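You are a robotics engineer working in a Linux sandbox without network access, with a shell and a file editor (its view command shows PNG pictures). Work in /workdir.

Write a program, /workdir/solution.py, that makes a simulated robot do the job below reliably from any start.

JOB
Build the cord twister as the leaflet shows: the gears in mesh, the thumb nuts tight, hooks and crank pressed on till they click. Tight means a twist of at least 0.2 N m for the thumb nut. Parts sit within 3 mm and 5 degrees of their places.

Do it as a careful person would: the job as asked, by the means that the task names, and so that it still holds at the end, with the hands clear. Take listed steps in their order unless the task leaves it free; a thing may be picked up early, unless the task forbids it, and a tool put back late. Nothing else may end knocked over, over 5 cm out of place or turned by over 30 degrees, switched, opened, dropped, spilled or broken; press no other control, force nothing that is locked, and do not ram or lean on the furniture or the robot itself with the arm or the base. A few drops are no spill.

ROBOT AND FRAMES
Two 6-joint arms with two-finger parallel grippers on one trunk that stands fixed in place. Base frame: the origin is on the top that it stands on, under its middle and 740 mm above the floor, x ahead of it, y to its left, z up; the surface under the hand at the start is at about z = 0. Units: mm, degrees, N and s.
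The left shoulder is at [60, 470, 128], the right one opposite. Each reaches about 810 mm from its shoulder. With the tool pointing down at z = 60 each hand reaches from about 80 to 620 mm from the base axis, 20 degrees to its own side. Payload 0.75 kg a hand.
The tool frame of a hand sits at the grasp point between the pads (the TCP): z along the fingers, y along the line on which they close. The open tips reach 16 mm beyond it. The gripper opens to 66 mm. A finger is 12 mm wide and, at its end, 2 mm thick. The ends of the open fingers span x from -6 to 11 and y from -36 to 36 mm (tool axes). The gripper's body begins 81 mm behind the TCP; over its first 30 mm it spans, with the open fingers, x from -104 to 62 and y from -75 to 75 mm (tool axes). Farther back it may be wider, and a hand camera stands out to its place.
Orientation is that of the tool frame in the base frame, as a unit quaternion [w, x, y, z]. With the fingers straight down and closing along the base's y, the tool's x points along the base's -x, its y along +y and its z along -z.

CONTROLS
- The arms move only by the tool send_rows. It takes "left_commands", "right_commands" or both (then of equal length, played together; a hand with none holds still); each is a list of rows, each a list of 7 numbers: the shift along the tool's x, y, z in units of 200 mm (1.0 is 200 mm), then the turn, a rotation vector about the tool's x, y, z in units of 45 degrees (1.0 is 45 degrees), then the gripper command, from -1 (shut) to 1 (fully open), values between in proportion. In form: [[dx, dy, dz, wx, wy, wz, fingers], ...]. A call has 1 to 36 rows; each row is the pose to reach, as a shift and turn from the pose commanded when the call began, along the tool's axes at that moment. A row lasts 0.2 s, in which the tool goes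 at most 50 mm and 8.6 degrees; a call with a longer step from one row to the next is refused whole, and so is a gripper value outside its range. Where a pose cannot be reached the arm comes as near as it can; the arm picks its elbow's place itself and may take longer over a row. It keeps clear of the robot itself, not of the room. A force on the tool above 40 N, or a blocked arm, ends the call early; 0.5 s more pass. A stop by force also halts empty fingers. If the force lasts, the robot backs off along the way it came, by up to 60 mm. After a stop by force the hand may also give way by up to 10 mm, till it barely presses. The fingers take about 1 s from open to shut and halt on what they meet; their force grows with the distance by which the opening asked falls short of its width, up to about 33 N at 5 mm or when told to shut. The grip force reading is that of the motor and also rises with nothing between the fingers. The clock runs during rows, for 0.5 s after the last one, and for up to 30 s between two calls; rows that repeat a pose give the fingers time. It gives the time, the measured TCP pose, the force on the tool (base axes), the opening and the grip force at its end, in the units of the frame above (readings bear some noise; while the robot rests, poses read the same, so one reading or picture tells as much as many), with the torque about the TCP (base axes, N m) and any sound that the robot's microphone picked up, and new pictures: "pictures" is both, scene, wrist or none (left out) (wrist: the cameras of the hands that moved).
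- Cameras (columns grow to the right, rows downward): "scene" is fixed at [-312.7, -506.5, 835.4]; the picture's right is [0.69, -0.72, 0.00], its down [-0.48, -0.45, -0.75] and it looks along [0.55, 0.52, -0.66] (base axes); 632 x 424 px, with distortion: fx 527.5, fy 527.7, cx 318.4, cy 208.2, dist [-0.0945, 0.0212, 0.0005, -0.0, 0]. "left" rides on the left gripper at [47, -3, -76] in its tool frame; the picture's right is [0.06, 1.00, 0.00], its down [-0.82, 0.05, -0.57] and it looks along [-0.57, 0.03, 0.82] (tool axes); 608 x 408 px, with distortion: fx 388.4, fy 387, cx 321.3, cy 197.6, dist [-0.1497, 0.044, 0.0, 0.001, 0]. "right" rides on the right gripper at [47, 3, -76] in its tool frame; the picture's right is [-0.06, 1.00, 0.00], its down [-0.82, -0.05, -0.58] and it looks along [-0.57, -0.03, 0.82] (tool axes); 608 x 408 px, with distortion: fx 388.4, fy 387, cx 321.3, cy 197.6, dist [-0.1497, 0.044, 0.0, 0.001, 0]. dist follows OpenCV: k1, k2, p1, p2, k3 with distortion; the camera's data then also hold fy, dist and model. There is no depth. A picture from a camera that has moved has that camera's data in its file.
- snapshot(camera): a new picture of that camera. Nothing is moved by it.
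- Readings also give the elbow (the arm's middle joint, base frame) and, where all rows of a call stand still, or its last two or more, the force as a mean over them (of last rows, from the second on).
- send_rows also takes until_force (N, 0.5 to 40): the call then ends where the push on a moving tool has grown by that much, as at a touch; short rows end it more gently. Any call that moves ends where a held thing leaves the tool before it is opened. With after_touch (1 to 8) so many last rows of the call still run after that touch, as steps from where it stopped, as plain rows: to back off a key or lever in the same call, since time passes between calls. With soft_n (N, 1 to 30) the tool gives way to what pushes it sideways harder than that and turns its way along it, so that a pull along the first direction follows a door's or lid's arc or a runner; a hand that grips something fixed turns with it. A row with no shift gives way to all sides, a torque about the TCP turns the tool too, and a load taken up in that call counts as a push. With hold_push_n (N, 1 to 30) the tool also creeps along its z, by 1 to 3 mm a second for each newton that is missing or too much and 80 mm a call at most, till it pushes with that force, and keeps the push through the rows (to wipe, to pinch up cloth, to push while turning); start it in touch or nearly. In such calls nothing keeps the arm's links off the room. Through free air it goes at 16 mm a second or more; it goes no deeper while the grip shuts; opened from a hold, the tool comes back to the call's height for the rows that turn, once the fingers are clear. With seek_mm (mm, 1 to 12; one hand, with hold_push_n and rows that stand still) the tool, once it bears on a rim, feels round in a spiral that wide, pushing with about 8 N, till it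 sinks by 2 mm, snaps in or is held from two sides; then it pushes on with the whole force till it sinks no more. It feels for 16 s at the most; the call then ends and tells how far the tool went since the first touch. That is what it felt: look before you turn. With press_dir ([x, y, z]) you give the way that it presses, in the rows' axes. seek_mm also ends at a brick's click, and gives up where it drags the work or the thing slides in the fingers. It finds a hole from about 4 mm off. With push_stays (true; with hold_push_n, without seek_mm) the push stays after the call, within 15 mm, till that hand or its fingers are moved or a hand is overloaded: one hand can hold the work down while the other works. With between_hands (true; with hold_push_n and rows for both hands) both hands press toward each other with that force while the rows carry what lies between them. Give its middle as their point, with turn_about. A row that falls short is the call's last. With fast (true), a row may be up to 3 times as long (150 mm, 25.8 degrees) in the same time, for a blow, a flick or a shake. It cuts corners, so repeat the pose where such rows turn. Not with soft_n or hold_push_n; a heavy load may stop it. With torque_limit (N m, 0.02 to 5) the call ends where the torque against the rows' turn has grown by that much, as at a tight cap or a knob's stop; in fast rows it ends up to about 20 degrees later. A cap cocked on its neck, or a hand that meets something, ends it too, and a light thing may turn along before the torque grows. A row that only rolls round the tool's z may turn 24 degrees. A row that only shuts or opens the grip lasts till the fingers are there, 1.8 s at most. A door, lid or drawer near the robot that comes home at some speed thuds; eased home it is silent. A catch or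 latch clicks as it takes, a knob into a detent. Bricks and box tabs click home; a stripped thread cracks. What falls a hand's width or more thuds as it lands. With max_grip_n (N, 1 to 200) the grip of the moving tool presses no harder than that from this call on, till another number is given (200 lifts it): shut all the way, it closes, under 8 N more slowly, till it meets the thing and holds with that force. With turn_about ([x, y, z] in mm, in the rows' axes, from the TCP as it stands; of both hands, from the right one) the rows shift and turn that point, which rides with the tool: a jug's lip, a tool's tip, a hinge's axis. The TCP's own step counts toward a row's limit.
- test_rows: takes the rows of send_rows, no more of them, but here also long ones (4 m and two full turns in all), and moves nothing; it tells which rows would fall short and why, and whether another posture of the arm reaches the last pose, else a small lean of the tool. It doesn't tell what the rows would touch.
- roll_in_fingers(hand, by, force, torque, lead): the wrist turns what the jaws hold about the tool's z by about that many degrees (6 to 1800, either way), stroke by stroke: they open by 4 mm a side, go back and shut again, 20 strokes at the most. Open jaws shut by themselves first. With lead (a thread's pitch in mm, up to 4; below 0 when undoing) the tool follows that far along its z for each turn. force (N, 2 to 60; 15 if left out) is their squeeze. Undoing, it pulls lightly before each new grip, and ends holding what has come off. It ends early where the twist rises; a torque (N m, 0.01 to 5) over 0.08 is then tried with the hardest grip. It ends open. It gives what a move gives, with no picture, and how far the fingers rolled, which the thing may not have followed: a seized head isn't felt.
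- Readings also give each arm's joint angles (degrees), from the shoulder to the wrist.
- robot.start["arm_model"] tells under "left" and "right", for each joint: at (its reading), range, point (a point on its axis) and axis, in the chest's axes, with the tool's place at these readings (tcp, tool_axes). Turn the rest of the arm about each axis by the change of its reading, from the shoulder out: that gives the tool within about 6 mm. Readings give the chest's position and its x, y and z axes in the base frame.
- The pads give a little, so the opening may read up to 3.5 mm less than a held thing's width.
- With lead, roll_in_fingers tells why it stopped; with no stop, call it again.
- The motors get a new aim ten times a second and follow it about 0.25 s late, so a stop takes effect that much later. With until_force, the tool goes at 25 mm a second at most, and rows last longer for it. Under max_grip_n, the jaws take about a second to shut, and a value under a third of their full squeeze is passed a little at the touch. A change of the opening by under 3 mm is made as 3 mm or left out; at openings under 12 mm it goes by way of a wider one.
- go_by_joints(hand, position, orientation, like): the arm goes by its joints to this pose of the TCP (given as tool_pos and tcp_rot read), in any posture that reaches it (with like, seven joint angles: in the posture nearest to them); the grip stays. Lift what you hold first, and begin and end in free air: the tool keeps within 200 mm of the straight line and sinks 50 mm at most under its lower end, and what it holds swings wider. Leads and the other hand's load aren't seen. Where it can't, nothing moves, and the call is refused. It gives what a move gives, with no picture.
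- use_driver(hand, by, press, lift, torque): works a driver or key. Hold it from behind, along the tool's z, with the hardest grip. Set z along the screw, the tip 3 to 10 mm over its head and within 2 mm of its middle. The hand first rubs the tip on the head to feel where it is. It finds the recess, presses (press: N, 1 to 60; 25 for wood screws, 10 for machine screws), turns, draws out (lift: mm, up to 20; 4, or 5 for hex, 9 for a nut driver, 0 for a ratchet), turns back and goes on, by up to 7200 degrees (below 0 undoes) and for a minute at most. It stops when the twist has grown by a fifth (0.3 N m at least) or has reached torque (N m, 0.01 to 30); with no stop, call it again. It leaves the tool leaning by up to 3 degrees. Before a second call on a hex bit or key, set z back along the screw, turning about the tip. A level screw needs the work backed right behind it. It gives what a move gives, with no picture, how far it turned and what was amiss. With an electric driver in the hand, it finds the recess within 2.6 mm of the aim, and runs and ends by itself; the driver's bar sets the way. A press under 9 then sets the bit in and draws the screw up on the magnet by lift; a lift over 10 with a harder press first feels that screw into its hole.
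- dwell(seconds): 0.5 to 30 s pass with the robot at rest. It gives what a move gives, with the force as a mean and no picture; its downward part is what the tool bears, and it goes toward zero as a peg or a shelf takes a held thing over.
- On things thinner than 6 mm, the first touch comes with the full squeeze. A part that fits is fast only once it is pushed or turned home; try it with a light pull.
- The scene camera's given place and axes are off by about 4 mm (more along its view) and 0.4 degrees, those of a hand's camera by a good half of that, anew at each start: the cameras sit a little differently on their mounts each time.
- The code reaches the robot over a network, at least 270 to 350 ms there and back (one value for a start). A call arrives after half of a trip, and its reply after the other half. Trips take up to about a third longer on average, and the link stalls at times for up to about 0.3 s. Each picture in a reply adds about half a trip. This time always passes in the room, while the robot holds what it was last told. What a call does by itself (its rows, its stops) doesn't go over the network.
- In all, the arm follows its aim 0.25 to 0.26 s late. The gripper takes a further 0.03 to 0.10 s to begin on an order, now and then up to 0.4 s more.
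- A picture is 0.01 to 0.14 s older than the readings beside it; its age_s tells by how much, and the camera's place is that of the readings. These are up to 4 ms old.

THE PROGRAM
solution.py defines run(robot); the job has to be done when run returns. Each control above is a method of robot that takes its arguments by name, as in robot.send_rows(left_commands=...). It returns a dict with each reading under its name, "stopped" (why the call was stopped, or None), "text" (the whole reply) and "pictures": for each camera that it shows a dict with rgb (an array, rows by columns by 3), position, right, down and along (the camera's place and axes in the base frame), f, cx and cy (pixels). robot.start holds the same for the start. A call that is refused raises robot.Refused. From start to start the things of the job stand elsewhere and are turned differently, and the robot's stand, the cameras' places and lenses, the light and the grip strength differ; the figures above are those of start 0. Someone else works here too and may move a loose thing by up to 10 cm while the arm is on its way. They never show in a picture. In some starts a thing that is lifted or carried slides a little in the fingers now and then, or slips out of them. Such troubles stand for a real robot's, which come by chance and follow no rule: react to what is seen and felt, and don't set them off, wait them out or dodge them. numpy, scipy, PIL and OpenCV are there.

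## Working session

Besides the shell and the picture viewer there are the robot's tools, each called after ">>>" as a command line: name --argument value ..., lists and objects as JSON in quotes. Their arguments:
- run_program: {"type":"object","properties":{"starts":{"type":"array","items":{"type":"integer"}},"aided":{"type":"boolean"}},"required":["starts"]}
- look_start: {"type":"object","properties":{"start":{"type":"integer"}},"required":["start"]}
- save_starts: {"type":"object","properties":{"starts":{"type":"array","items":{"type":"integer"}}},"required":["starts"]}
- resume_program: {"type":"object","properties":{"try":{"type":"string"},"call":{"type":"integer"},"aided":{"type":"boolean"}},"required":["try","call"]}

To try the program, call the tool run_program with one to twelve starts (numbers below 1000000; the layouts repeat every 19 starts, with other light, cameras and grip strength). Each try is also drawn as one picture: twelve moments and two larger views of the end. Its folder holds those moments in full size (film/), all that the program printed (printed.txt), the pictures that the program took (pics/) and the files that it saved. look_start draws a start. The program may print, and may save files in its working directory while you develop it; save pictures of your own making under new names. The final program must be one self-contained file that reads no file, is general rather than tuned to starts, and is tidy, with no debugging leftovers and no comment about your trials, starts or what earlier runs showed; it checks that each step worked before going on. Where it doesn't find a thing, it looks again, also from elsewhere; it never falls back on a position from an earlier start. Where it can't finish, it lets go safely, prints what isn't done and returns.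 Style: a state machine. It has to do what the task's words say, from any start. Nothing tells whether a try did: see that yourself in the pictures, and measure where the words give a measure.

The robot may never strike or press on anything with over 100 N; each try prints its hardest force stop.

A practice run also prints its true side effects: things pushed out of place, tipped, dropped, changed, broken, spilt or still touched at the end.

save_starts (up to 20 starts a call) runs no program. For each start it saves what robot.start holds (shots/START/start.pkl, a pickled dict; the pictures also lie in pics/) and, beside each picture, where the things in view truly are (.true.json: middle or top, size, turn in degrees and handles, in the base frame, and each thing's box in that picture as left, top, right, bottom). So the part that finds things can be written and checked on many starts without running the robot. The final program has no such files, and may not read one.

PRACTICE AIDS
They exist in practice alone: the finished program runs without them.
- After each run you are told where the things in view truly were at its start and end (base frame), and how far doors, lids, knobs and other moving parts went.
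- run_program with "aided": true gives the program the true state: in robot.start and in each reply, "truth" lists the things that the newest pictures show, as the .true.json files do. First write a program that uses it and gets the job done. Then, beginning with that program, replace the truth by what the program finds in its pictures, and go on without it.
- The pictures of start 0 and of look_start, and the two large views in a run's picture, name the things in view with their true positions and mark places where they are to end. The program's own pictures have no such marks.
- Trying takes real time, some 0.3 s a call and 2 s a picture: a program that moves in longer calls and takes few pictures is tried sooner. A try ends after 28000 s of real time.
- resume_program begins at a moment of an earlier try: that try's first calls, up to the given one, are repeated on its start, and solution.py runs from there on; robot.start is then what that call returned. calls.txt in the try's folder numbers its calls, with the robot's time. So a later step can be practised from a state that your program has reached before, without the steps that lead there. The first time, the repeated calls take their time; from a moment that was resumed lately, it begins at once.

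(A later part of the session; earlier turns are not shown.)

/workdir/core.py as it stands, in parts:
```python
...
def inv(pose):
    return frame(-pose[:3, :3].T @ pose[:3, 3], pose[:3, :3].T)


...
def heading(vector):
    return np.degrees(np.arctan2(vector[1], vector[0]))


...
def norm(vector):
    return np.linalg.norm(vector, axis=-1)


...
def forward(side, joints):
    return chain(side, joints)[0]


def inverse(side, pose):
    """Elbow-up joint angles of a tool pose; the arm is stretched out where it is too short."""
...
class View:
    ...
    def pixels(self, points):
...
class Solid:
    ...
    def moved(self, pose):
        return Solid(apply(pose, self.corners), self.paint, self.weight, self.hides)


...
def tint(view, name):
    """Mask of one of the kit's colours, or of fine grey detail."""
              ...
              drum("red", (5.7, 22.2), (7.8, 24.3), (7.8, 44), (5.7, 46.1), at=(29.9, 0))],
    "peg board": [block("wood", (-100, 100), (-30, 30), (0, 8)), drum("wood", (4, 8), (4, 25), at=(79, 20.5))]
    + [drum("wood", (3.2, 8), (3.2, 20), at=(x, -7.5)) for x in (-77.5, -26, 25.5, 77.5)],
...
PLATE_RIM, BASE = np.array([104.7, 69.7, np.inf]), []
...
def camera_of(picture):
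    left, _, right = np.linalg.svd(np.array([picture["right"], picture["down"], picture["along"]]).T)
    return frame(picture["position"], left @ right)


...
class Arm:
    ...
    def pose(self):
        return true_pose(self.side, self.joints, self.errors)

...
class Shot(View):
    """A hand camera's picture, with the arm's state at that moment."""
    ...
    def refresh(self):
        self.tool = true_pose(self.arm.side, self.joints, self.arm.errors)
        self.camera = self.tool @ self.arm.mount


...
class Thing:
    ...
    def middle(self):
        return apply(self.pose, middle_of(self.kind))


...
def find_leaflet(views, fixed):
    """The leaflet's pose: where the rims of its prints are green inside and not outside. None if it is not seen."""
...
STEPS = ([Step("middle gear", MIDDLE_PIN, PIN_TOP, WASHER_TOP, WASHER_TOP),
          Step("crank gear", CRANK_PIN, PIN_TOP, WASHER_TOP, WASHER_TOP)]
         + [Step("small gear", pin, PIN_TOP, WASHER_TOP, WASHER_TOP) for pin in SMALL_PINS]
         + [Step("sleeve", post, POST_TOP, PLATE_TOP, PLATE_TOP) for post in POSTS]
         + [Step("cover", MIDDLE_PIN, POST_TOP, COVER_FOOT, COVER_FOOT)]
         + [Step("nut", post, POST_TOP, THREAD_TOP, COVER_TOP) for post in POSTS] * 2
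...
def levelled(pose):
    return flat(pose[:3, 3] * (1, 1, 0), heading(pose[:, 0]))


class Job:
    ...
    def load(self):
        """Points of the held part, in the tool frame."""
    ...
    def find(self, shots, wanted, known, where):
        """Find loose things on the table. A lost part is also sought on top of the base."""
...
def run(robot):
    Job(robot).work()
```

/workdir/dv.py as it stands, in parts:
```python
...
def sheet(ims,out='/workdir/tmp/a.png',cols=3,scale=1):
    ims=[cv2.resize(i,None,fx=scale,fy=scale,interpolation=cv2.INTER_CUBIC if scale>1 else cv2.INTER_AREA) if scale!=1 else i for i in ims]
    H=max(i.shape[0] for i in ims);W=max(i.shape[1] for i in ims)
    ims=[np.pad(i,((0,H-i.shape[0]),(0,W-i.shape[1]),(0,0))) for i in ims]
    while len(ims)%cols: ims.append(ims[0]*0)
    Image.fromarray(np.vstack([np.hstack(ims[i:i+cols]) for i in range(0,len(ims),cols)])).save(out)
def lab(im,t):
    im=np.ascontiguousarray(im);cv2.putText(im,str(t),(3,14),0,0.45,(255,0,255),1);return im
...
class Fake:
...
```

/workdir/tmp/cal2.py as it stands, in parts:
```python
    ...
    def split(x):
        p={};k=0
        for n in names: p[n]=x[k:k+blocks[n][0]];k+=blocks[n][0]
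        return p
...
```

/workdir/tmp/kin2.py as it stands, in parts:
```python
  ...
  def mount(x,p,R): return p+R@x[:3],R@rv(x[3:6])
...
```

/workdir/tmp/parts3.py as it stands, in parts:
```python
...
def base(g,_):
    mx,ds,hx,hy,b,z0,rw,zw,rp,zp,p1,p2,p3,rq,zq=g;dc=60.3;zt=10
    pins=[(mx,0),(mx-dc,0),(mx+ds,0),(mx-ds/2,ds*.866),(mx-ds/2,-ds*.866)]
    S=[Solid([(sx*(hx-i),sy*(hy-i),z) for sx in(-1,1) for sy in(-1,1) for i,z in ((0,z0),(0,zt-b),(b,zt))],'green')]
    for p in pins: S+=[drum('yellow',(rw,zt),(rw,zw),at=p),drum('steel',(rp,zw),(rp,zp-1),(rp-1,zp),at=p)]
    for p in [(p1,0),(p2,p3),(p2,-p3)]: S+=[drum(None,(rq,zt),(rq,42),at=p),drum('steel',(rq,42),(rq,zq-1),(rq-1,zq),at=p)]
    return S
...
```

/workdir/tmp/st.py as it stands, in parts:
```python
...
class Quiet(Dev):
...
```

>>> run_program --starts '[142,143,144,145,146,147,148,149,150,151,152,153]' --aided false

```text
start 142: the program ran to its end; ended at 1796 s after 753 calls; force stops 0; side effects: none; picture: runs/041_start142/film.png
truly, at the start (base frame, mm): twister base middle [297.0, 154.0, 29.0], turned -94.0 degrees; middle gear middle [434.0, 238.0, 11.0], turned 160.0 degrees; crank gear middle [77.0, 273.0, 21.0], turned -20.0 degrees; small gear middle [252.0, 378.0, 21.0], turned 152.0 degrees; spacer sleeve middle [326.0, 510.0, 13.0], turned 5.0 degrees; small gear middle [229.0, 456.0, 21.0], turned 10.0 degrees; spacer sleeve middle [336.0, 432.0, 13.0], turned 150.0 degrees; small gear middle [158.0, 279.0, 21.0], turned -170.0 degrees; spacer sleeve middle [291.0, 443.0, 13.0], turned 126.0 degrees; cover plate middle [261.0, -126.0, 13.0], turned -89.0 degrees; thumb nut middle [363.0, 351.0, 7.0], turned 88.0 degrees; cord hook middle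 [428.0, -192.0, 8.0], turned -127.0 degrees; thumb nut middle [102.0, -15.0, 7.0], turned -64.0 degrees; cord hook middle [421.0, -54.0, 16.0], turned -69.0 degrees; thumb nut middle [175.0, 81.0, 7.0], turned -57.0 degrees; cord hook middle [124.0, 116.0, 8.0], turned 24.0 degrees
truly, at the end (base frame, mm): twister base middle [297.0, 155.0, 29.0], turned -94.0 degrees; middle gear middle [295.0, 129.0, 24.0], turned 176.0 degrees; crank gear middle [299.0, 190.0, 34.0], turned 3.0 degrees; small gear middle [291.0, 84.0, 34.0], turned 131.0 degrees; spacer sleeve middle [240.0, 101.0, 24.0], turned -77.0 degrees; small gear middle [257.0, 155.0, 34.0], turned -50.0 degrees; spacer sleeve middle [344.0, 93.0, 24.0], turned 125.0 degrees; small gear middle [336.0, 149.0, 34.0], turned -170.0 degrees; spacer sleeve middle [303.0, 242.0, 24.0], turned 73.0 degrees; cover plate middle [297.0, 161.0, 49.0], turned -95.0 degrees; thumb nut middle [303.0, 242.0, 48.0], turned 47.0 degrees; cord hook middle [257.0, 155.0, 67.0], turned -158.0 degrees; thumb nut middle [240.0, 101.0, 48.0], turned -129.0 degrees; cord hook middle [336.0, 149.0, 67.0], turned -108.0 degrees; thumb nut middle [344.0, 93.0, 48.0], turned -53.0 degrees; cord hook middle [291.0, 84.0, 67.0], turned -94.0 degrees
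Step 10, insert: the nut does not go on
Step 11, insert: the nut does not go on
Step 16, put_down: the hook has turned in the fingers
Step 16, put_down: the hook has turned in the fingers
Step 17, put_down: the hook has turned in the fingers
The cord twister is built.

start 143: the program ran to its end; ended at 1928 s after 801 calls; force stops 0; side effects: none; picture: runs/041_start143/film.png
truly, at the start (base frame, mm): twister base middle [301.0, 72.0, 29.0], turned 4.0 degrees; middle gear middle [345.0, 357.0, 11.0], turned 22.0 degrees; crank gear middle [244.0, 295.0, 21.0], turned -1.0 degrees; small gear middle [173.0, 241.0, 21.0], turned -161.0 degrees; spacer sleeve middle [463.0, -21.0, 13.0], turned -26.0 degrees; small gear middle [420.0, 264.0, 21.0], turned -14.0 degrees; spacer sleeve middle [476.0, 112.0, 13.0], turned -126.0 degrees; small gear middle [440.0, 343.0, 21.0], turned -159.0 degrees; spacer sleeve middle [404.0, 198.0, 13.0], turned -150.0 degrees; cover plate middle [234.0, -157.0, 13.0], turned -96.0 degrees; thumb nut middle [355.0, 249.0, 7.0], turned 34.0 degrees; cord hook middle [121.0, -25.0, 8.0], turned 174.0 degrees; thumb nut middle [108.0, 191.0, 7.0], turned 69.0 degrees; cord hook middle [351.0, -219.0, 8.0], turned 166.0 degrees; thumb nut middle [54.0, 76.0, 7.0], turned -170.0 degrees; cord hook middle [523.0, -254.0, 8.0], turned 85.0 degrees
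truly, at the end (base frame, mm): twister base middle [301.0, 73.0, 29.0], turned 4.0 degrees; middle gear middle [326.0, 75.0, 24.0], turned -10.0 degrees; crank gear middle [266.0, 70.0, 34.0], turned -19.0 degrees; small gear middle [371.0, 78.0, 34.0], turned -162.0 degrees; spacer sleeve middle [363.0, 25.0, 24.0], turned 4.0 degrees; small gear middle [300.0, 112.0, 34.0], turned -42.0 degrees; spacer sleeve middle [355.0, 129.0, 24.0], turned -75.0 degrees; small gear middle [306.0, 33.0, 34.0], turned 167.0 degrees; spacer sleeve middle [214.0, 66.0, 24.0], turned 175.0 degrees; cover plate middle [294.0, 72.0, 49.0], turned 4.0 degrees; thumb nut middle [213.0, 66.0, 48.0], turned -30.0 degrees; cord hook middle [371.0, 78.0, 67.0], turned -112.0 degrees; thumb nut middle [355.0, 129.0, 48.0], turned 81.0 degrees; cord hook middle [300.0, 111.0, 67.0], turned -87.0 degrees; thumb nut middle [363.0, 25.0, 48.0], turned 103.0 degrees; cord hook middle [306.0, 33.0, 67.0], turned -118.0 degrees
Step 12, insert: the nut does not go on
Step 12, insert: the nut does not go on
Step 12, insert: the nut does not go on
The cord twister is built.

start 144: the program ran to its end; ended at 1697 s after 717 calls; force stops 0; side effects: none; picture: runs/041_start144/film.png
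truly, at the start (base frame, mm): twister base middle [328.0, 152.0, 29.0], turned -88.0 degrees; middle gear middle [390.0, 491.0, 11.0], turned 131.0 degrees; crank gear middle [346.0, 383.0, 21.0], turned 31.0 degrees; small gear middle [185.0, 314.0, 21.0], turned 52.0 degrees; spacer sleeve middle [269.0, 392.0, 13.0], turned -126.0 degrees; small gear middle [103.0, 126.0, 21.0], turned -45.0 degrees; spacer sleeve middle [250.0, 537.0, 13.0], turned 45.0 degrees; small gear middle [448.0, 264.0, 21.0], turned -133.0 degrees; spacer sleeve middle [236.0, 335.0, 13.0], turned 46.0 degrees; cover plate middle [174.0, -183.0, 13.0], turned 167.0 degrees; thumb nut middle [434.0, 33.0, 7.0], turned 93.0 degrees; cord hook middle [178.0, 107.0, 8.0], turned -98.0 degrees; thumb nut middle [461.0, 90.0, 7.0], turned -50.0 degrees; cord hook middle [431.0, -152.0, 16.0], turned 130.0 degrees; thumb nut middle [66.0, 186.0, 7.0], turned 178.0 degrees; hand crank middle [259.0, -41.0, 9.0], turned -112.0 degrees
truly, at the end (base frame, mm): twister base middle [324.0, 155.0, 29.0], turned -88.0 degrees; middle gear middle [325.0, 130.0, 24.0], turned 77.0 degrees; crank gear middle [323.0, 190.0, 34.0], turned -6.0 degrees; small gear middle [326.0, 85.0, 34.0], turned 44.0 degrees; spacer sleeve middle [377.0, 99.0, 24.0], turned -156.0 degrees; small gear middle [285.0, 151.0, 34.0], turned -45.0 degrees; spacer sleeve middle [273.0, 96.0, 24.0], turned -31.0 degrees; small gear middle [364.0, 154.0, 34.0], turned -103.0 degrees; spacer sleeve middle [322.0, 243.0, 24.0], turned 47.0 degrees; cover plate middle [324.0, 162.0, 49.0], turned -89.0 degrees; thumb nut middle [273.0, 96.0, 48.0], turned 76.0 degrees; cord hook middle [326.0, 85.0, 67.0], turned 89.0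 degrees; thumb nut middle [377.0, 98.0, 48.0], turned -53.0 degrees; cord hook middle [364.0, 154.0, 67.0], turned 104.0 degrees; thumb nut middle [322.0, 243.0, 48.0], turned -168.0 degrees; cord hook middle [285.0, 152.0, 67.0], turned 122.0 degrees
The cord twister is built.

start 145: the program ran to its end; ended at 1923 s after 782 calls; force stops 0; side effects: none; picture: runs/041_start145/film.png
truly, at the start (base frame, mm): twister base middle [319.0, 141.0, 29.0], turned -86.0 degrees; middle gear middle [177.0, 189.0, 11.0], turned -89.0 degrees; crank gear middle [116.0, 314.0, 21.0], turned 75.0 degrees; small gear middle [206.0, 37.0, 21.0], turned 7.0 degrees; spacer sleeve middle [410.0, 449.0, 13.0], turned -133.0 degrees; small gear middle [210.0, 388.0, 21.0], turned -31.0 degrees; spacer sleeve middle [527.0, 432.0, 13.0], turned -125.0 degrees; small gear middle [371.0, 304.0, 21.0], turned 29.0 degrees; spacer sleeve middle [437.0, 225.0, 13.0], turned -53.0 degrees; cover plate middle [213.0, -152.0, 13.0], turned -6.0 degrees; thumb nut middle [452.0, 99.0, 7.0], turned 176.0 degrees; cord hook middle [312.0, 361.0, 8.0], turned 93.0 degrees; thumb nut middle [225.0, 323.0, 7.0], turned 145.0 degrees; cord hook middle [363.0, -159.0, 9.0], turned 68.0 degrees; thumb nut middle [77.0, 122.0, 7.0], turned -145.0 degrees; cord hook middle [302.0, -14.0, 8.0], turned 108.0 degrees
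truly, at the end (base frame, mm): twister base middle [312.0, 146.0, 29.0], turned -86.0 degrees; middle gear middle [314.0, 121.0, 24.0], turned -84.0 degrees; crank gear middle [309.0, 181.0, 34.0], turned 84.0 degrees; small gear middle [272.0, 140.0, 34.0], turned 15.0 degrees; spacer sleeve middle [305.0, 234.0, 24.0], turned 166.0 degrees; small gear middle [317.0, 76.0, 34.0], turned -46.0 degrees; spacer sleeve middle [264.0, 84.0, 24.0], turned 44.0 degrees; small gear middle [351.0, 146.0, 34.0], turned 74.0 degrees; spacer sleeve middle [367.0, 92.0, 24.0], turned -20.0 degrees; cover plate middle [311.0, 153.0, 49.0], turned -86.0 degrees; thumb nut middle [264.0, 84.0, 48.0], turned -174.0 degrees; cord hook middle [316.0, 75.0, 67.0], turned -132.0 degrees; thumb nut middle [305.0, 234.0, 48.0], turned 131.0 degrees; cord hook middle [273.0, 140.0, 67.0], turned -72.0 degrees; thumb nut middle [368.0, 92.0, 48.0], turned -157.0 degrees; cord hook middle [351.0, 146.0, 67.0], turned -118.0 degrees
Step 6, locate: the sleeve is not where it was
Step 10, insert: the nut does not go on
The cord twister is built.

start 146: the program ran to its end; ended at 2022 s after 885 calls; force stops 0; side effects: none; picture: runs/041_start146/film.png
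truly, at the start (base frame, mm): twister base middle [325.0, 143.0, 29.0], turned -90.0 degrees; middle gear middle [75.0, 327.0, 11.0], turned 20.0 degrees; crank gear middle [121.0, 160.0, 21.0], turned -1.0 degrees; small gear middle [274.0, 421.0, 21.0], turned -152.0 degrees; spacer sleeve middle [212.0, 105.0, 13.0], turned -8.0 degrees; small gear middle [244.0, 538.0, 21.0], turned 153.0 degrees; spacer sleeve middle [283.0, 341.0, 13.0], turned 121.0 degrees; small gear middle [164.0, 298.0, 21.0], turned 67.0 degrees; spacer sleeve middle [353.0, 345.0, 13.0], turned 14.0 degrees; cover plate middle [196.0, -162.0, 13.0], turned -15.0 degrees; thumb nut middle [445.0, 73.0, 7.0], turned 67.0 degrees; cord hook middle [66.0, 72.0, 8.0], turned 30.0 degrees; thumb nut middle [250.0, -13.0, 7.0], turned 168.0 degrees; cord hook middle [470.0, 8.0, 8.0], turned -87.0 degrees; thumb nut middle [434.0, 123.0, 7.0], turned -19.0 degrees; cord hook middle [191.0, 29.0, 8.0], turned -81.0 degrees
truly, at the end (base frame, mm): twister base middle [322.0, 144.0, 29.0], turned -90.0 degrees; middle gear middle [323.0, 120.0, 24.0], turned 62.0 degrees; crank gear middle [322.0, 179.0, 34.0], turned 36.0 degrees; small gear middle [323.0, 74.0, 34.0], turned 163.0 degrees; spacer sleeve middle [271.0, 86.0, 24.0], turned 7.0 degrees; small gear middle [284.0, 141.0, 34.0], turned 73.0 degrees; spacer sleeve middle [322.0, 232.0, 24.0], turned 108.0 degrees; small gear middle [362.0, 142.0, 34.0], turned 133.0 degrees; spacer sleeve middle [375.0, 87.0, 24.0], turned -14.0 degrees; cover plate middle [323.0, 151.0, 49.0], turned -89.0 degrees; thumb nut middle [375.0, 87.0, 48.0], turned 61.0 degrees; cord hook middle [362.0, 143.0, 67.0], turned 122.0 degrees; thumb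 nut middle [271.0, 86.0, 48.0], turned 143.0 degrees; cord hook middle [283.0, 142.0, 67.0], turned 152.0 degrees; thumb nut middle [322.0, 232.0, 48.0], turned -96.0 degrees; cord hook middle [323.0, 74.0, 67.0], turned 69.0 degrees
Step 12, tighten: the nut is not tight yet
Step 18, put_down: the hook has turned in the fingers
The cord twister is built.

start 147: the program ran to its end; ended at 2067 s after 913 calls; force stops 0; side effects: none; picture: runs/041_start147/film.png
truly, at the start (base frame, mm): twister base middle [360.0, 130.0, 29.0], turned 163.0 degrees; middle gear middle [202.0, 496.0, 11.0], turned -113.0 degrees; crank gear middle [418.0, 508.0, 21.0], turned 39.0 degrees; small gear middle [358.0, 290.0, 21.0], turned 133.0 degrees; spacer sleeve middle [69.0, 219.0, 13.0], turned -9.0 degrees; small gear middle [417.0, 378.0, 21.0], turned 135.0 degrees; spacer sleeve middle [428.0, 319.0, 13.0], turned 134.0 degrees; small gear middle [314.0, 486.0, 21.0], turned -137.0 degrees; spacer sleeve middle [365.0, 356.0, 13.0], turned 162.0 degrees; cover plate middle [220.0, -187.0, 13.0], turned -12.0 degrees; thumb nut middle [174.0, 113.0, 7.0], turned -180.0 degrees; cord hook middle [424.0, 289.0, 8.0], turned 92.0 degrees; thumb nut middle [238.0, -3.0, 7.0], turned 119.0 degrees; cord hook middle [105.0, 24.0, 8.0], turned -31.0 degrees; thumb nut middle [297.0, -66.0, 7.0], turned 48.0 degrees; cord hook middle [438.0, -85.0, 8.0], turned 75.0 degrees
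truly, at the end (base frame, mm): twister base middle [360.0, 130.0, 29.0], turned 163.0 degrees; middle gear middle [336.0, 138.0, 24.0], turned -168.0 degrees; crank gear middle [393.0, 120.0, 34.0], turned -24.0 degrees; small gear middle [293.0, 151.0, 34.0], turned 147.0 degrees; spacer sleeve middle [320.0, 198.0, 24.0], turned 33.0 degrees; small gear middle [346.0, 93.0, 34.0], turned 90.0 degrees; spacer sleeve middle [289.0, 97.0, 24.0], turned 141.0 degrees; small gear middle [370.0, 168.0, 34.0], turned 149.0 degrees; spacer sleeve middle [444.0, 104.0, 24.0], turned 172.0 degrees; cover plate middle [366.0, 128.0, 49.0], turned 163.0 degrees; thumb nut middle [444.0, 104.0, 48.0], turned -161.0 degrees; cord hook middle [293.0, 152.0, 67.0], turned 117.0 degrees; thumb nut middle [289.0, 98.0, 48.0], turned 91.0 degrees; cord hook middle [346.0, 93.0, 67.0], turned 130.0 degrees; thumb nut middle [320.0, 197.0, 48.0], turned 33.0 degrees; cord hook middle [369.0, 169.0, 67.0], turned 163.0 degrees
Step 5, grasp: the small gear is not in the fingers
Step 18, put_down: the hook has turned in the fingers
Step 19, press: the crank has not clicked
The cord twister is built.

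start 148: the program ran to its end; ended at 3559 s after 1079 calls; force stops 1, the hardest at 60 N; side effects: none; picture: runs/041_start148/film.png
truly, at the start (base frame, mm): twister base middle [277.0, 145.0, 29.0], turned -87.0 degrees; middle gear middle [282.0, 337.0, 11.0], turned -75.0 degrees; crank gear middle [346.0, 531.0, 21.0], turned -33.0 degrees; small gear middle [405.0, 359.0, 21.0], turned 30.0 degrees; spacer sleeve middle [93.0, 167.0, 13.0], turned -60.0 degrees; small gear middle [293.0, 417.0, 21.0], turned -74.0 degrees; spacer sleeve middle [386.0, 239.0, 13.0], turned 87.0 degrees; small gear middle [435.0, 192.0, 21.0], turned 31.0 degrees; spacer sleeve middle [171.0, 432.0, 13.0], turned -99.0 degrees; cover plate middle [196.0, -136.0, 13.0], turned -107.0 degrees; thumb nut middle [214.0, 515.0, 7.0], turned -121.0 degrees; cord hook middle [456.0, -95.0, 8.0], turned 120.0 degrees; thumb nut middle [172.0, 299.0, 7.0], turned -97.0 degrees; cord hook middle [383.0, -215.0, 8.0], turned 96.0 degrees; thumb nut middle [125.0, 116.0, 7.0], turned -137.0 degrees; cord hook middle [456.0, 102.0, 8.0], turned 74.0 degrees
truly, at the end (base frame, mm): twister base middle [277.0, 145.0, 29.0], turned -87.0 degrees; middle gear middle [278.0, 120.0, 24.0], turned -103.0 degrees; crank gear middle [275.0, 180.0, 34.0], turned -80.0 degrees; small gear middle [316.0, 145.0, 34.0], turned -13.0 degrees; spacer sleeve middle [227.0, 85.0, 24.0], turned -48.0 degrees; small gear middle [280.0, 75.0, 34.0], turned -133.0 degrees; spacer sleeve middle [332.0, 89.0, 24.0], turned 73.0 degrees; small gear middle [238.0, 141.0, 34.0], turned -10.0 degrees; spacer sleeve middle [273.0, 233.0, 24.0], turned -51.0 degrees; cover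 plate middle [276.0, 152.0, 49.0], turned -87.0 degrees; thumb nut middle [331.0, 90.0, 48.0], turned 117.0 degrees; cord hook middle [280.0, 74.0, 67.0], turned -74.0 degrees; thumb nut middle [273.0, 233.0, 48.0], turned -93.0 degrees; cord hook middle [316.0, 145.0, 67.0], turned 48.0 degrees; thumb nut middle [228.0, 85.0, 48.0], turned -155.0 degrees; cord hook middle [456.0, 102.0, 8.0], turned 74.0 degrees
Step 9, insert: the cover does not go on
Step 16, locate: the hook is not where it was
Step 16, grasp: the hook is not where it was
Step 16, locate: the hook is not where it was
Step 16, plan: the hook cannot be taken
Step 18, choose: no hook is to be seen
Step 18, locate: the hook is not where it was
Step 18, grasp: the hook has moved
Step 18, plan: the hook cannot be taken
Step 18, grasp: the hook is not where it was
Step 18, grasp: stopped in row 2 (right hand): the force on the tool passed its limit at 60 N (the readings are from after the stop); the commanded pose is now the measured one
Step 18, plan: the hook cannot be taken
Step 18, plan: the hook cannot be taken
Not done: hook, crank

start 149: the program ran to its end; ended at 1744 s after 711 calls; force stops 0; side effects: none; picture: runs/041_start149/film.png
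truly, at the start (base frame, mm): twister base middle [315.0, 140.0, 29.0], turned -90.0 degrees; middle gear middle [170.0, 318.0, 11.0], turned 124.0 degrees; crank gear middle [339.0, 296.0, 21.0], turned 4.0 degrees; small gear middle [381.0, 427.0, 21.0], turned 141.0 degrees; spacer sleeve middle [443.0, 136.0, 13.0], turned -40.0 degrees; small gear middle [259.0, 461.0, 21.0], turned 5.0 degrees; spacer sleeve middle [109.0, 209.0, 13.0], turned -33.0 degrees; small gear middle [258.0, 328.0, 21.0], turned 165.0 degrees; spacer sleeve middle [274.0, 543.0, 13.0], turned 83.0 degrees; cover plate middle [176.0, -120.0, 13.0], turned -141.0 degrees; thumb nut middle [458.0, 86.0, 7.0], turned -103.0 degrees; cord hook middle [417.0, -78.0, 16.0], turned -167.0 degrees; thumb nut middle [123.0, 143.0, 7.0], turned 56.0 degrees; cord hook middle [358.0, -172.0, 8.0], turned -7.0 degrees; thumb nut middle [202.0, 186.0, 7.0], turned 110.0 degrees; cord hook middle [466.0, 31.0, 8.0], turned 174.0 degrees
truly, at the end (base frame, mm): twister base middle [312.0, 142.0, 29.0], turned -91.0 degrees; middle gear middle [312.0, 116.0, 24.0], turned 119.0 degrees; crank gear middle [313.0, 177.0, 34.0], turned -8.0 degrees; small gear middle [273.0, 139.0, 34.0], turned 74.0 degrees; spacer sleeve middle [259.0, 84.0, 24.0], turned -27.0 degrees; small gear middle [351.0, 138.0, 34.0], turned -46.0 degrees; spacer sleeve middle [313.0, 230.0, 24.0], turned -5.0 degrees; small gear middle [311.0, 71.0, 34.0], turned 135.0 degrees; spacer sleeve middle [364.0, 83.0, 24.0], turned 10.0 degrees; cover plate middle [312.0, 148.0, 49.0], turned -91.0 degrees; thumb nut middle [260.0, 84.0, 48.0], turned -105.0 degrees; cord hook middle [351.0, 138.0, 67.0], turned -134.0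 degrees; thumb nut middle [364.0, 83.0, 48.0], turned 54.0 degrees; cord hook middle [273.0, 139.0, 67.0], turned -108.0 degrees; thumb nut middle [313.0, 230.0, 48.0], turned 99.0 degrees; cord hook middle [311.0, 71.0, 67.0], turned -101.0 degrees
Step 19, insert: the crank does not go on
The cord twister is built.

start 150: the program ran to its end; ended at 2076 s after 861 calls; force stops 0; side effects: none; picture: runs/041_start150/film.png
truly, at the start (base frame, mm): twister base middle [315.0, 90.0, 29.0], turned -90.0 degrees; middle gear middle [481.0, 406.0, 11.0], turned 172.0 degrees; crank gear middle [106.0, 142.0, 21.0], turned -77.0 degrees; small gear middle [446.0, 324.0, 21.0], turned -104.0 degrees; spacer sleeve middle [93.0, 313.0, 13.0], turned -135.0 degrees; small gear middle [321.0, 265.0, 21.0], turned -123.0 degrees; spacer sleeve middle [363.0, 357.0, 13.0], turned 174.0 degrees; small gear middle [293.0, 426.0, 21.0], turned -125.0 degrees; spacer sleeve middle [436.0, 166.0, 13.0], turned 92.0 degrees; cover plate middle [151.0, -197.0, 13.0], turned 88.0 degrees; thumb nut middle [174.0, 273.0, 7.0], turned -171.0 degrees; cord hook middle [509.0, -226.0, 8.0], turned 23.0 degrees; thumb nut middle [194.0, 346.0, 7.0], turned 81.0 degrees; cord hook middle [465.0, -138.0, 8.0], turned 170.0 degrees; thumb nut middle [311.0, -59.0, 7.0], turned -176.0 degrees; cord hook middle [424.0, -37.0, 8.0], turned -118.0 degrees
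truly, at the end (base frame, mm): twister base middle [314.0, 91.0, 29.0], turned -90.0 degrees; middle gear middle [314.0, 65.0, 24.0], turned 16.0 degrees; crank gear middle [314.0, 126.0, 34.0], turned -53.0 degrees; small gear middle [275.0, 88.0, 34.0], turned -104.0 degrees; spacer sleeve middle [366.0, 33.0, 24.0], turned -109.0 degrees; small gear middle [314.0, 20.0, 34.0], turned -16.0 degrees; spacer sleeve middle [313.0, 179.0, 24.0], turned 129.0 degrees; small gear middle [353.0, 88.0, 34.0], turned -105.0 degrees; spacer sleeve middle [262.0, 32.0, 24.0], turned 123.0 degrees; cover plate middle [314.0, 97.0, 49.0], turned -90.0 degrees; thumb nut middle [366.0, 33.0, 48.0], turned 157.0 degrees; cord hook middle [275.0, 88.0, 67.0], turned 90.0 degrees; thumb nut middle [314.0, 179.0, 48.0], turned 38.0 degrees; cord hook middle [353.0, 89.0, 67.0], turned 137.0 degrees; thumb nut middle [262.0, 32.0, 48.0], turned 155.0 degrees; cord hook middle [314.0, 20.0, 67.0], turned -116.0 degrees
Step 7, insert: the sleeve does not go on
Step 8, insert: the sleeve does not go on
Step 16, grasp: stopped in row 5 (left hand): the held thing left the tool; the commanded pose is now the measured one
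The cord twister is built.

start 151: the program ran to its end; ended at 2064 s after 842 calls; force stops 0; side effects: none; picture: runs/041_start151/film.png
truly, at the start (base frame, mm): twister base middle [354.0, 216.0, 29.0], turned -178.0 degrees; middle gear middle [359.0, 379.0, 11.0], turned -6.0 degrees; crank gear middle [301.0, 612.0, 21.0], turned -71.0 degrees; small gear middle [138.0, 68.0, 21.0], turned -161.0 degrees; spacer sleeve middle [129.0, 210.0, 13.0], turned -33.0 degrees; small gear middle [455.0, 632.0, 21.0], turned -78.0 degrees; spacer sleeve middle [309.0, 474.0, 13.0], turned 42.0 degrees; small gear middle [432.0, 337.0, 21.0], turned 73.0 degrees; spacer sleeve middle [444.0, 464.0, 13.0], turned -151.0 degrees; cover plate middle [265.0, -12.0, 13.0], turned 89.0 degrees; thumb nut middle [510.0, 523.0, 7.0], turned -28.0 degrees; cord hook middle [303.0, 379.0, 8.0], turned 9.0 degrees; thumb nut middle [208.0, 399.0, 7.0], turned 83.0 degrees; cord hook middle [447.0, 44.0, 8.0], turned -167.0 degrees; thumb nut middle [54.0, 151.0, 7.0], turned 96.0 degrees; cord hook middle [488.0, -106.0, 8.0], turned -82.0 degrees
truly, at the end (base frame, mm): twister base middle [354.0, 216.0, 29.0], turned -178.0 degrees; middle gear middle [329.0, 215.0, 24.0], turned -44.0 degrees; crank gear middle [390.0, 216.0, 34.0], turned -142.0 degrees; small gear middle [353.0, 176.0, 34.0], turned -128.0 degrees; spacer sleeve middle [298.0, 162.0, 24.0], turned -19.0 degrees; small gear middle [351.0, 255.0, 34.0], turned 168.0 degrees; spacer sleeve middle [442.0, 218.0, 24.0], turned 41.0 degrees; small gear middle [284.0, 214.0, 34.0], turned 79.0 degrees; spacer sleeve middle [295.0, 267.0, 24.0], turned 163.0 degrees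; cover plate middle [361.0, 216.0, 49.0], turned -179.0 degrees; thumb nut middle [298.0, 162.0, 48.0], turned -112.0 degrees; cord hook middle [284.0, 214.0, 67.0], turned 122.0 degrees; thumb nut middle [295.0, 266.0, 48.0], turned 22.0 degrees; cord hook middle [353.0, 176.0, 67.0], turned 154.0 degrees; thumb nut middle [442.0, 218.0, 48.0], turned 142.0 degrees; cord hook middle [351.0, 255.0, 67.0], turned 157.0 degrees
Step 10, carry: stopped in row 5 (left hand): the held thing left the tool; the commanded pose is now the measured one
The cord twister is built.

start 152: the program ran to its end; ended at 1786 s after 788 calls; force stops 0; side effects: none; picture: runs/041_start152/film.png
truly, at the start (base frame, mm): twister base middle [315.0, 140.0, 29.0], turned -90.0 degrees; middle gear middle [382.0, 505.0, 11.0], turned 144.0 degrees; crank gear middle [150.0, 177.0, 21.0], turned -100.0 degrees; small gear middle [263.0, 445.0, 21.0], turned -137.0 degrees; spacer sleeve middle [252.0, 291.0, 13.0], turned 146.0 degrees; small gear middle [441.0, 153.0, 21.0], turned -147.0 degrees; spacer sleeve middle [228.0, 524.0, 13.0], turned -180.0 degrees; small gear middle [429.0, 321.0, 21.0], turned 6.0 degrees; spacer sleeve middle [147.0, 348.0, 13.0], turned 149.0 degrees; cover plate middle [150.0, -105.0, 13.0], turned -5.0 degrees; thumb nut middle [433.0, 89.0, 7.0], turned 26.0 degrees; cord hook middle [472.0, -211.0, 8.0], turned 113.0 degrees; thumb nut middle [360.0, 341.0, 7.0], turned -108.0 degrees; thumb nut middle [312.0, -212.0, 7.0], turned 123.0 degrees; cord hook middle [295.0, -59.0, 8.0], turned -78.0 degrees; hand crank middle [124.0, 82.0, 9.0], turned -136.0 degrees
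truly, at the end (base frame, mm): twister base middle [315.0, 140.0, 29.0], turned -90.0 degrees; middle gear middle [315.0, 115.0, 24.0], turned 91.0 degrees; crank gear middle [315.0, 176.0, 34.0], turned -68.0 degrees; small gear middle [315.0, 70.0, 34.0], turned -168.0 degrees; spacer sleeve middle [315.0, 228.0, 24.0], turned 146.0 degrees; small gear middle [276.0, 138.0, 34.0], turned -108.0 degrees; spacer sleeve middle [263.0, 82.0, 24.0], turned 100.0 degrees; small gear middle [355.0, 138.0, 34.0], turned 12.0 degrees; spacer sleeve middle [367.0, 82.0, 24.0], turned 160.0 degrees; cover plate middle [315.0, 147.0, 49.0], turned -90.0 degrees; thumb nut middle [367.0, 82.0, 48.0], turned 28.0 degrees; cord hook middle [276.0, 138.0, 67.0], turned 105.0 degrees; thumb nut middle [315.0, 228.0, 48.0], turned -148.0 degrees; cord hook middle [315.0, 70.0, 67.0], turned 136.0 degrees; thumb nut middle [263.0, 82.0, 48.0], turned 61.0 degrees; cord hook middle [355.0, 138.0, 67.0], turned 89.0 degrees
Step 18, insert: the hook does not go on
The cord twister is built.

start 153: the program ran to its end; ended at 1801 s after 781 calls; force stops 0; side effects: none; picture: runs/041_start153/film.png
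truly, at the start (base frame, mm): twister base middle [315.0, 140.0, 29.0], turned -90.0 degrees; middle gear middle [313.0, 379.0, 11.0], turned 88.0 degrees; crank gear middle [59.0, 316.0, 21.0], turned -66.0 degrees; small gear middle [399.0, 341.0, 21.0], turned 156.0 degrees; spacer sleeve middle [367.0, 455.0, 13.0], turned 164.0 degrees; small gear middle [316.0, 295.0, 21.0], turned -73.0 degrees; spacer sleeve middle [409.0, 402.0, 13.0], turned -33.0 degrees; small gear middle [233.0, 328.0, 21.0], turned 132.0 degrees; spacer sleeve middle [203.0, 468.0, 13.0], turned -29.0 degrees; cover plate middle [257.0, -96.0, 13.0], turned -91.0 degrees; thumb nut middle [203.0, 112.0, 7.0], turned -74.0 degrees; cord hook middle [497.0, -135.0, 8.0], turned -32.0 degrees; thumb nut middle [464.0, 172.0, 7.0], turned -29.0 degrees; cord hook middle [141.0, 46.0, 8.0], turned -127.0 degrees; thumb nut middle [439.0, 37.0, 7.0], turned 49.0 degrees; cord hook middle [469.0, -67.0, 8.0], turned 56.0 degrees
truly, at the end (base frame, mm): twister base middle [314.0, 141.0, 29.0], turned -90.0 degrees; middle gear middle [314.0, 116.0, 24.0], turned 49.0 degrees; crank gear middle [313.0, 176.0, 34.0], turned -26.0 degrees; small gear middle [275.0, 138.0, 34.0], turned 127.0 degrees; spacer sleeve middle [262.0, 83.0, 24.0], turned 100.0 degrees; small gear middle [353.0, 138.0, 34.0], turned -52.0 degrees; spacer sleeve middle [366.0, 83.0, 24.0], turned -64.0 degrees; small gear middle [314.0, 70.0, 34.0], turned 69.0 degrees; spacer sleeve middle [313.0, 228.0, 24.0], turned -69.0 degrees; cover plate middle [313.0, 148.0, 49.0], turned -90.0 degrees; thumb nut middle [313.0, 229.0, 48.0], turned -92.0 degrees; cord hook middle [274.0, 138.0, 67.0], turned -152.0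 degrees; thumb nut middle [366.0, 83.0, 48.0], turned -3.0 degrees; cord hook middle [314.0, 70.0, 67.0], turned -91.0 degrees; thumb nut middle [262.0, 83.0, 48.0], turned 131.0 degrees; cord hook middle [353.0, 138.0, 67.0], turned -134.0 degrees
Step 10, insert: the nut does not go on
Step 10, insert: the nut does not go on
Step 12, grasp: the nut is not where it was
The cord twister is built.
```

View /workdir/runs/041_start148/film.png

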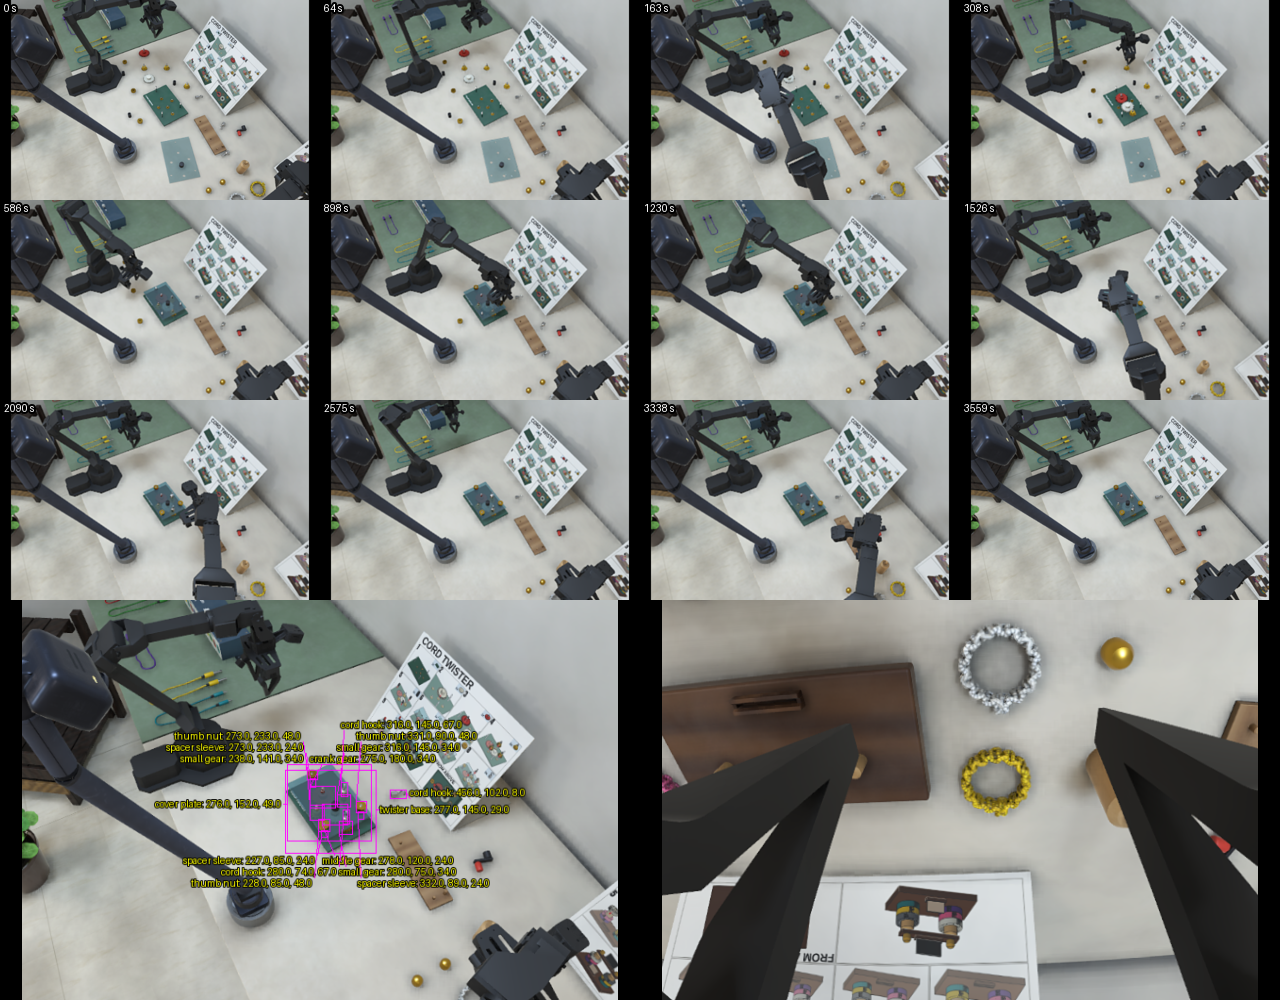

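```bash
cd /workdir && ls runs/041_start148/pics | grep png | head -40 | tr '\n' ' '; cat runs/041_start148/pics/001_left.json; echo; ls runs/041_start148/pics | grep -c png; head -5 runs/041_start148/calls.txt; grep -n "class Fake" -A12 dv.py; grep -n "def sheet" -A10 dv.py;  grep -n "def overlay" -A3 dv.py
```

```text
000_left.png 000_right.png 000_scene.png 002_left.png 004_left.png 005_left.png 007_left.png 010_left.png 011_left.png 012_left.png 018_left.png 019_left.png 021_left.png 024_left.png 025_left.png 027_left.png 028_left.png 030_left.png 031_left.png 033_left.png 035_left.png 036_left.png 038_left.png 040_left.png 041_left.png 044_right.png 046_right.png 049_right.png 050_right.png 051_right.png 053_right.png 054_right.png 056_right.png 057_right.png 058_right.png 060_right.png 061_right.png 064_left.png 066_left.png 070_left.png 
519
1 2.4 s send_rows
2 5.5 s send_rows
3 8.2 s send_rows
4 11.2 s send_rows
5 14.0 s send_rows
62:class Fake:
63-    def __init__(s,start): s.start=start
64-def shots006(st):
65-    """calibrated shots of an exploration run"""
66-    sys.path.insert(0,'/workdir/tmp');from cal import find_base
67-    L=load(f'006_start{st}');r=Fake(L[0]['o']);arms=[Arm(r,'left'),Arm(r,'right')];S=[];sight=[];B=None
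68-    for i,e in enumerate(L):
69-        if not e.get('tag') or not e['o'].get('pictures'): continue
70-        a=arms[e['h']=='right'];a.read(e['o']);s=a.look();s.i=i;s.tag=e['tag'];s.truth=e['o'].get('truth',[]);S.append(s)
71-        if s.tag=='base':
72-            f=find_base(s)
73-            if f and f.support>.7: sight.append((s,inv(s.tool)@f.pose,f.evidence));B=f.pose
74-    B=calibrate(arms,sight,B)
24:def sheet(ims,out='/workdir/tmp/a.png',cols=3,scale=1):
25-    ims=[cv2.resize(i,None,fx=scale,fy=scale,interpolation=cv2.INTER_CUBIC if scale>1 else cv2.INTER_AREA) if scale!=1 else i for i in ims]
26-    H=max(i.shape[0] for i in ims);W=max(i.shape[1] for i in ims)
27-    ims=[np.pad(i,((0,H-i.shape[0]),(0,W-i.shape[1]),(0,0))) for i in ims]
28-    while len(ims)%cols: ims.append(ims[0]*0)
29-    Image.fromarray(np.vstack([np.hstack(ims[i:i+cols]) for i in range(0,len(ims),cols)])).save(out)
30-def lab(im,t):
31-    im=np.ascontiguousarray(im);cv2.putText(im,str(t),(3,14),0,0.45,(255,0,255),1);return im
32-def overlay(v,solids,pose,others=(),crop=None,scale=2,text='',gain=1):
33-    im=np.clip(v.image*gain,0,255).astype(np.uint8);im=cv2.resize(im,None,fx=scale,fy=scale,interpolation=cv2.INTER_CUBIC if scale>1 else cv2.INTER_AREA)
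34-    P,n,pa,w=outline(v,solids,pose,others);uv=v.pixels(apply(pose,P))
32:def overlay(v,solids,pose,others=(),crop=None,scale=2,text='',gain=1):
33-    im=np.clip(v.image*gain,0,255).astype(np.uint8);im=cv2.resize(im,None,fx=scale,fy=scale,interpolation=cv2.INTER_CUBIC if scale>1 else cv2.INTER_AREA)
34-    P,n,pa,w=outline(v,solids,pose,others);uv=v.pixels(apply(pose,P))
35-    for u in uv: cv2.circle(im,tuple(np.int32(((u+0.5)*scale-0.5)*16)),8,(0,255,255),-1,cv2.LINE_AA,4)cat: runs/041_start148/pics/001_left.json: No such file or directory
```

>>> save_starts --starts '[148]'

```text
shots/148: start.pkl, pics/000_scene.true.json, pics/000_right.true.json, pics/000_left.true.json
```

```bash
cd /workdir && cat runs/041_start148/pics/002_left.json; echo; python3 - <<'EOF'
import glob,json,numpy as np
out=[]
for f in sorted(glob.glob('runs/041_start148/pics/*.json'),key=lambda f:int(f.split('/')[-1].split('_')[0])):
    d=json.load(open(f));n=f.split('/')[-1][:-5]
    if int(n.split('_')[0])<560: continue
    p=np.array(d['position']);a=np.array(d['along']);t=p-a*p[2]/a[2]
    out.append('%s%s:%d,%d@%d'%(n.split('_')[0],n.split('_')[1][0],t[0],t[1],p[2]))
print(len(out));print(' '.join(out[:75]))
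EOF
```

```text
{"position": [253.0, 555.9, 265.0], "right": [-0.063, 0.998, -0.004], "down": [0.8163, 0.0539, 0.5752], "along": [0.5743, 0.033, -0.8181], "f": 388.4, "cx": 321.3, "cy": 197.6, "fy": 387.0, "dist": [-0.1497, 0.044, 0.0, 0.001, 0], "model": "radial", "age_s": 0.022}
395
567l:280,156@224 570l:229,297@157 579l:280,158@224 582l:296,159@158 593l:283,156@225 596l:207,163@155 604l:282,158@223 605l:467,117@132 607l:446,121@278 608l:436,133@277 609l:452,106@269 611l:461,100@143 613l:433,112@101 616l:454,120@277 617l:439,131@277 618l:460,104@270 619l:464,98@145 621l:451,123@279 622l:438,127@277 623l:451,105@272 625l:400,532@264 626l:384,374@268 627l:386,206@269 628l:392,53@270 630l:139,99@263 631l:136,230@263 634l:172,604@264 635l:207,465@264 636l:374,531@268 638l:326,361@264 639l:326,120@264 640l:123,231@265 642l:280,149@292 643l:284,157@241 644l:293,145@131 645l:266,173@239 646l:255,165@246 647l:276,164@273 648l:274,146@262 649l:258,143@224 650l:277,126@239 652r:385,-245@269 653r:385,-75@273 655r:174,67@264 656r:179,-100@261 657r:189,-112@264 658r:456,-98@266 659r:278,158@241 661r:296,176@297 662r:289,165@175 663r:296,198@254 665l:599,363@279 666l:590,371@193 667l:579,368@216 668l:407,574@267 669l:402,413@271 670l:404,240@267 671l:419,90@270 673l:208,-49@266 674l:207,83@263 675l:197,251@261 677l:144,401@265 679l:314,465@266 681l:457,330@266 682l:454,83@266 683l:251,199@269 684l:274,199@294 685l:278,166@241 686l:293,181@130 687l:258,173@237 688l:266,166@272 689l:279,152@268 690l:270,139@223 691l:283,152@241 693r:441,-206@268
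```

```bash
cd /workdir && export PYTHONPATH=$PYTHONPATH:.:tmp && cat > tmp/rp.py <<'EOF'
"""offline replay of a final-build run from its pictures"""
from st import *
import json,pickle
from PIL import Image
class Replay:
    def __init__(s,run):
        s.run=run;n=int(run.split('start')[1]);s.start=pickle.load(open(f'/workdir/shots/{n}/start.pkl','rb'))
        s.job=Quiet(Fake(s.start))
        s.mount={a.side:inv(forward(a.side,a.joints))@camera_of(s.start['pictures'][a.side]) for a in (s.job.left,s.job.right)}
        s.files={}
        for f in glob.glob(f'/workdir/runs/{run}/pics/*.json'):
            c,side=f.split('/')[-1][:-5].split('_')
            if int(c): s.files[int(c)]=(side,f)
        s.calls=sorted(s.files)
    def shot(s,c,gap=66.0):
        side,f=s.files[c];p=json.load(open(f));p['rgb']=np.array(Image.open(f[:-4]+'png').convert('RGB'))
        a=getattr(s.job,side);a.joints=inverse(side,camera_of(p)@inv(s.mount[side]));a.gap=gap;sh=Shot(a,p);sh.call=c;return sh
    def shots(s,a,b): return [s.shot(c) for c in s.calls if a<=c<=b]
    def calibrate(s,shots):
        j=s.job;F=list(map(find_base,shots));j.base=levelled(max([f for f,sh in zip(F,shots) if f and sh.arm is j.left],key=lambda f:f.count).pose)
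        j.base=calibrate([j.left,j.right],[(sh,inv(sh.tool)@f.pose,f.evidence) for sh,f in zip(shots,F) if f and norm((f.pose-j.base)[:3,3])<60],j.base)
        for sh in shots: sh.refresh()
        j.leaflet=find_leaflet(shots,[x.moved(j.base) for x in BASE]);j.surveys=1
EOF
cat > tmp/r1.py <<'EOF'
from rp import *
R=Replay('041_start148');S=R.shots(1,61);R.calibrate(S);j=R.job
print(j.base[:3,3],j.leaflet[:3,3],heading(j.leaflet[:,0]))
W=collections.Counter([s.kind for s in set(STEPS)]+['peg board','roll'])
j.things=j.find(S,W,[],lambda p:True)
H=[t for t in j.things if t.kind=='hook'];print([(t.middle.round(),round(t.score,2),round(heading(t.pose[:,2]))) for t in H])
h=min(H,key=lambda t:norm(t.middle-(456,102,8)));ims=[]
for c in (605,607,608,609,611,613,619):
    sh=R.shot(c);im=np.clip(sh.image,0,255).astype(np.uint8);u=np.int32(sh.pixels((456,102,8)))
    k=int(35*388/norm(sh.eye-(456,102,8)));im=cv2.getRectSubPix(im,(2*k,2*k),tuple(map(float,u)));im=cv2.resize(im,(300,300),interpolation=cv2.INTER_CUBIC)[::-1,::-1]
    m=cv2.getRectSubPix(np.uint8(tint(sh,'steel'))*255,(2*k,2*k),tuple(map(float,u)));m=cv2.resize(m,(300,300))[::-1,::-1]
    ims.append(np.vstack([lab(im,c),np.dstack([m]*3)]))
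sheet(ims,cols=4)
EOF
python3 tmp/r1.py
```

```text
[281.49 143.13   0.  ] [516. 148.   0.] -3.0000000000000004
[(array([ 458., -101.,    7.]), np.float64(0.62), -148), (array([ 383., -222.,    7.]), np.float64(0.56), 180), (array([452., 101.,   8.]), np.float64(0.45), 157)]
```

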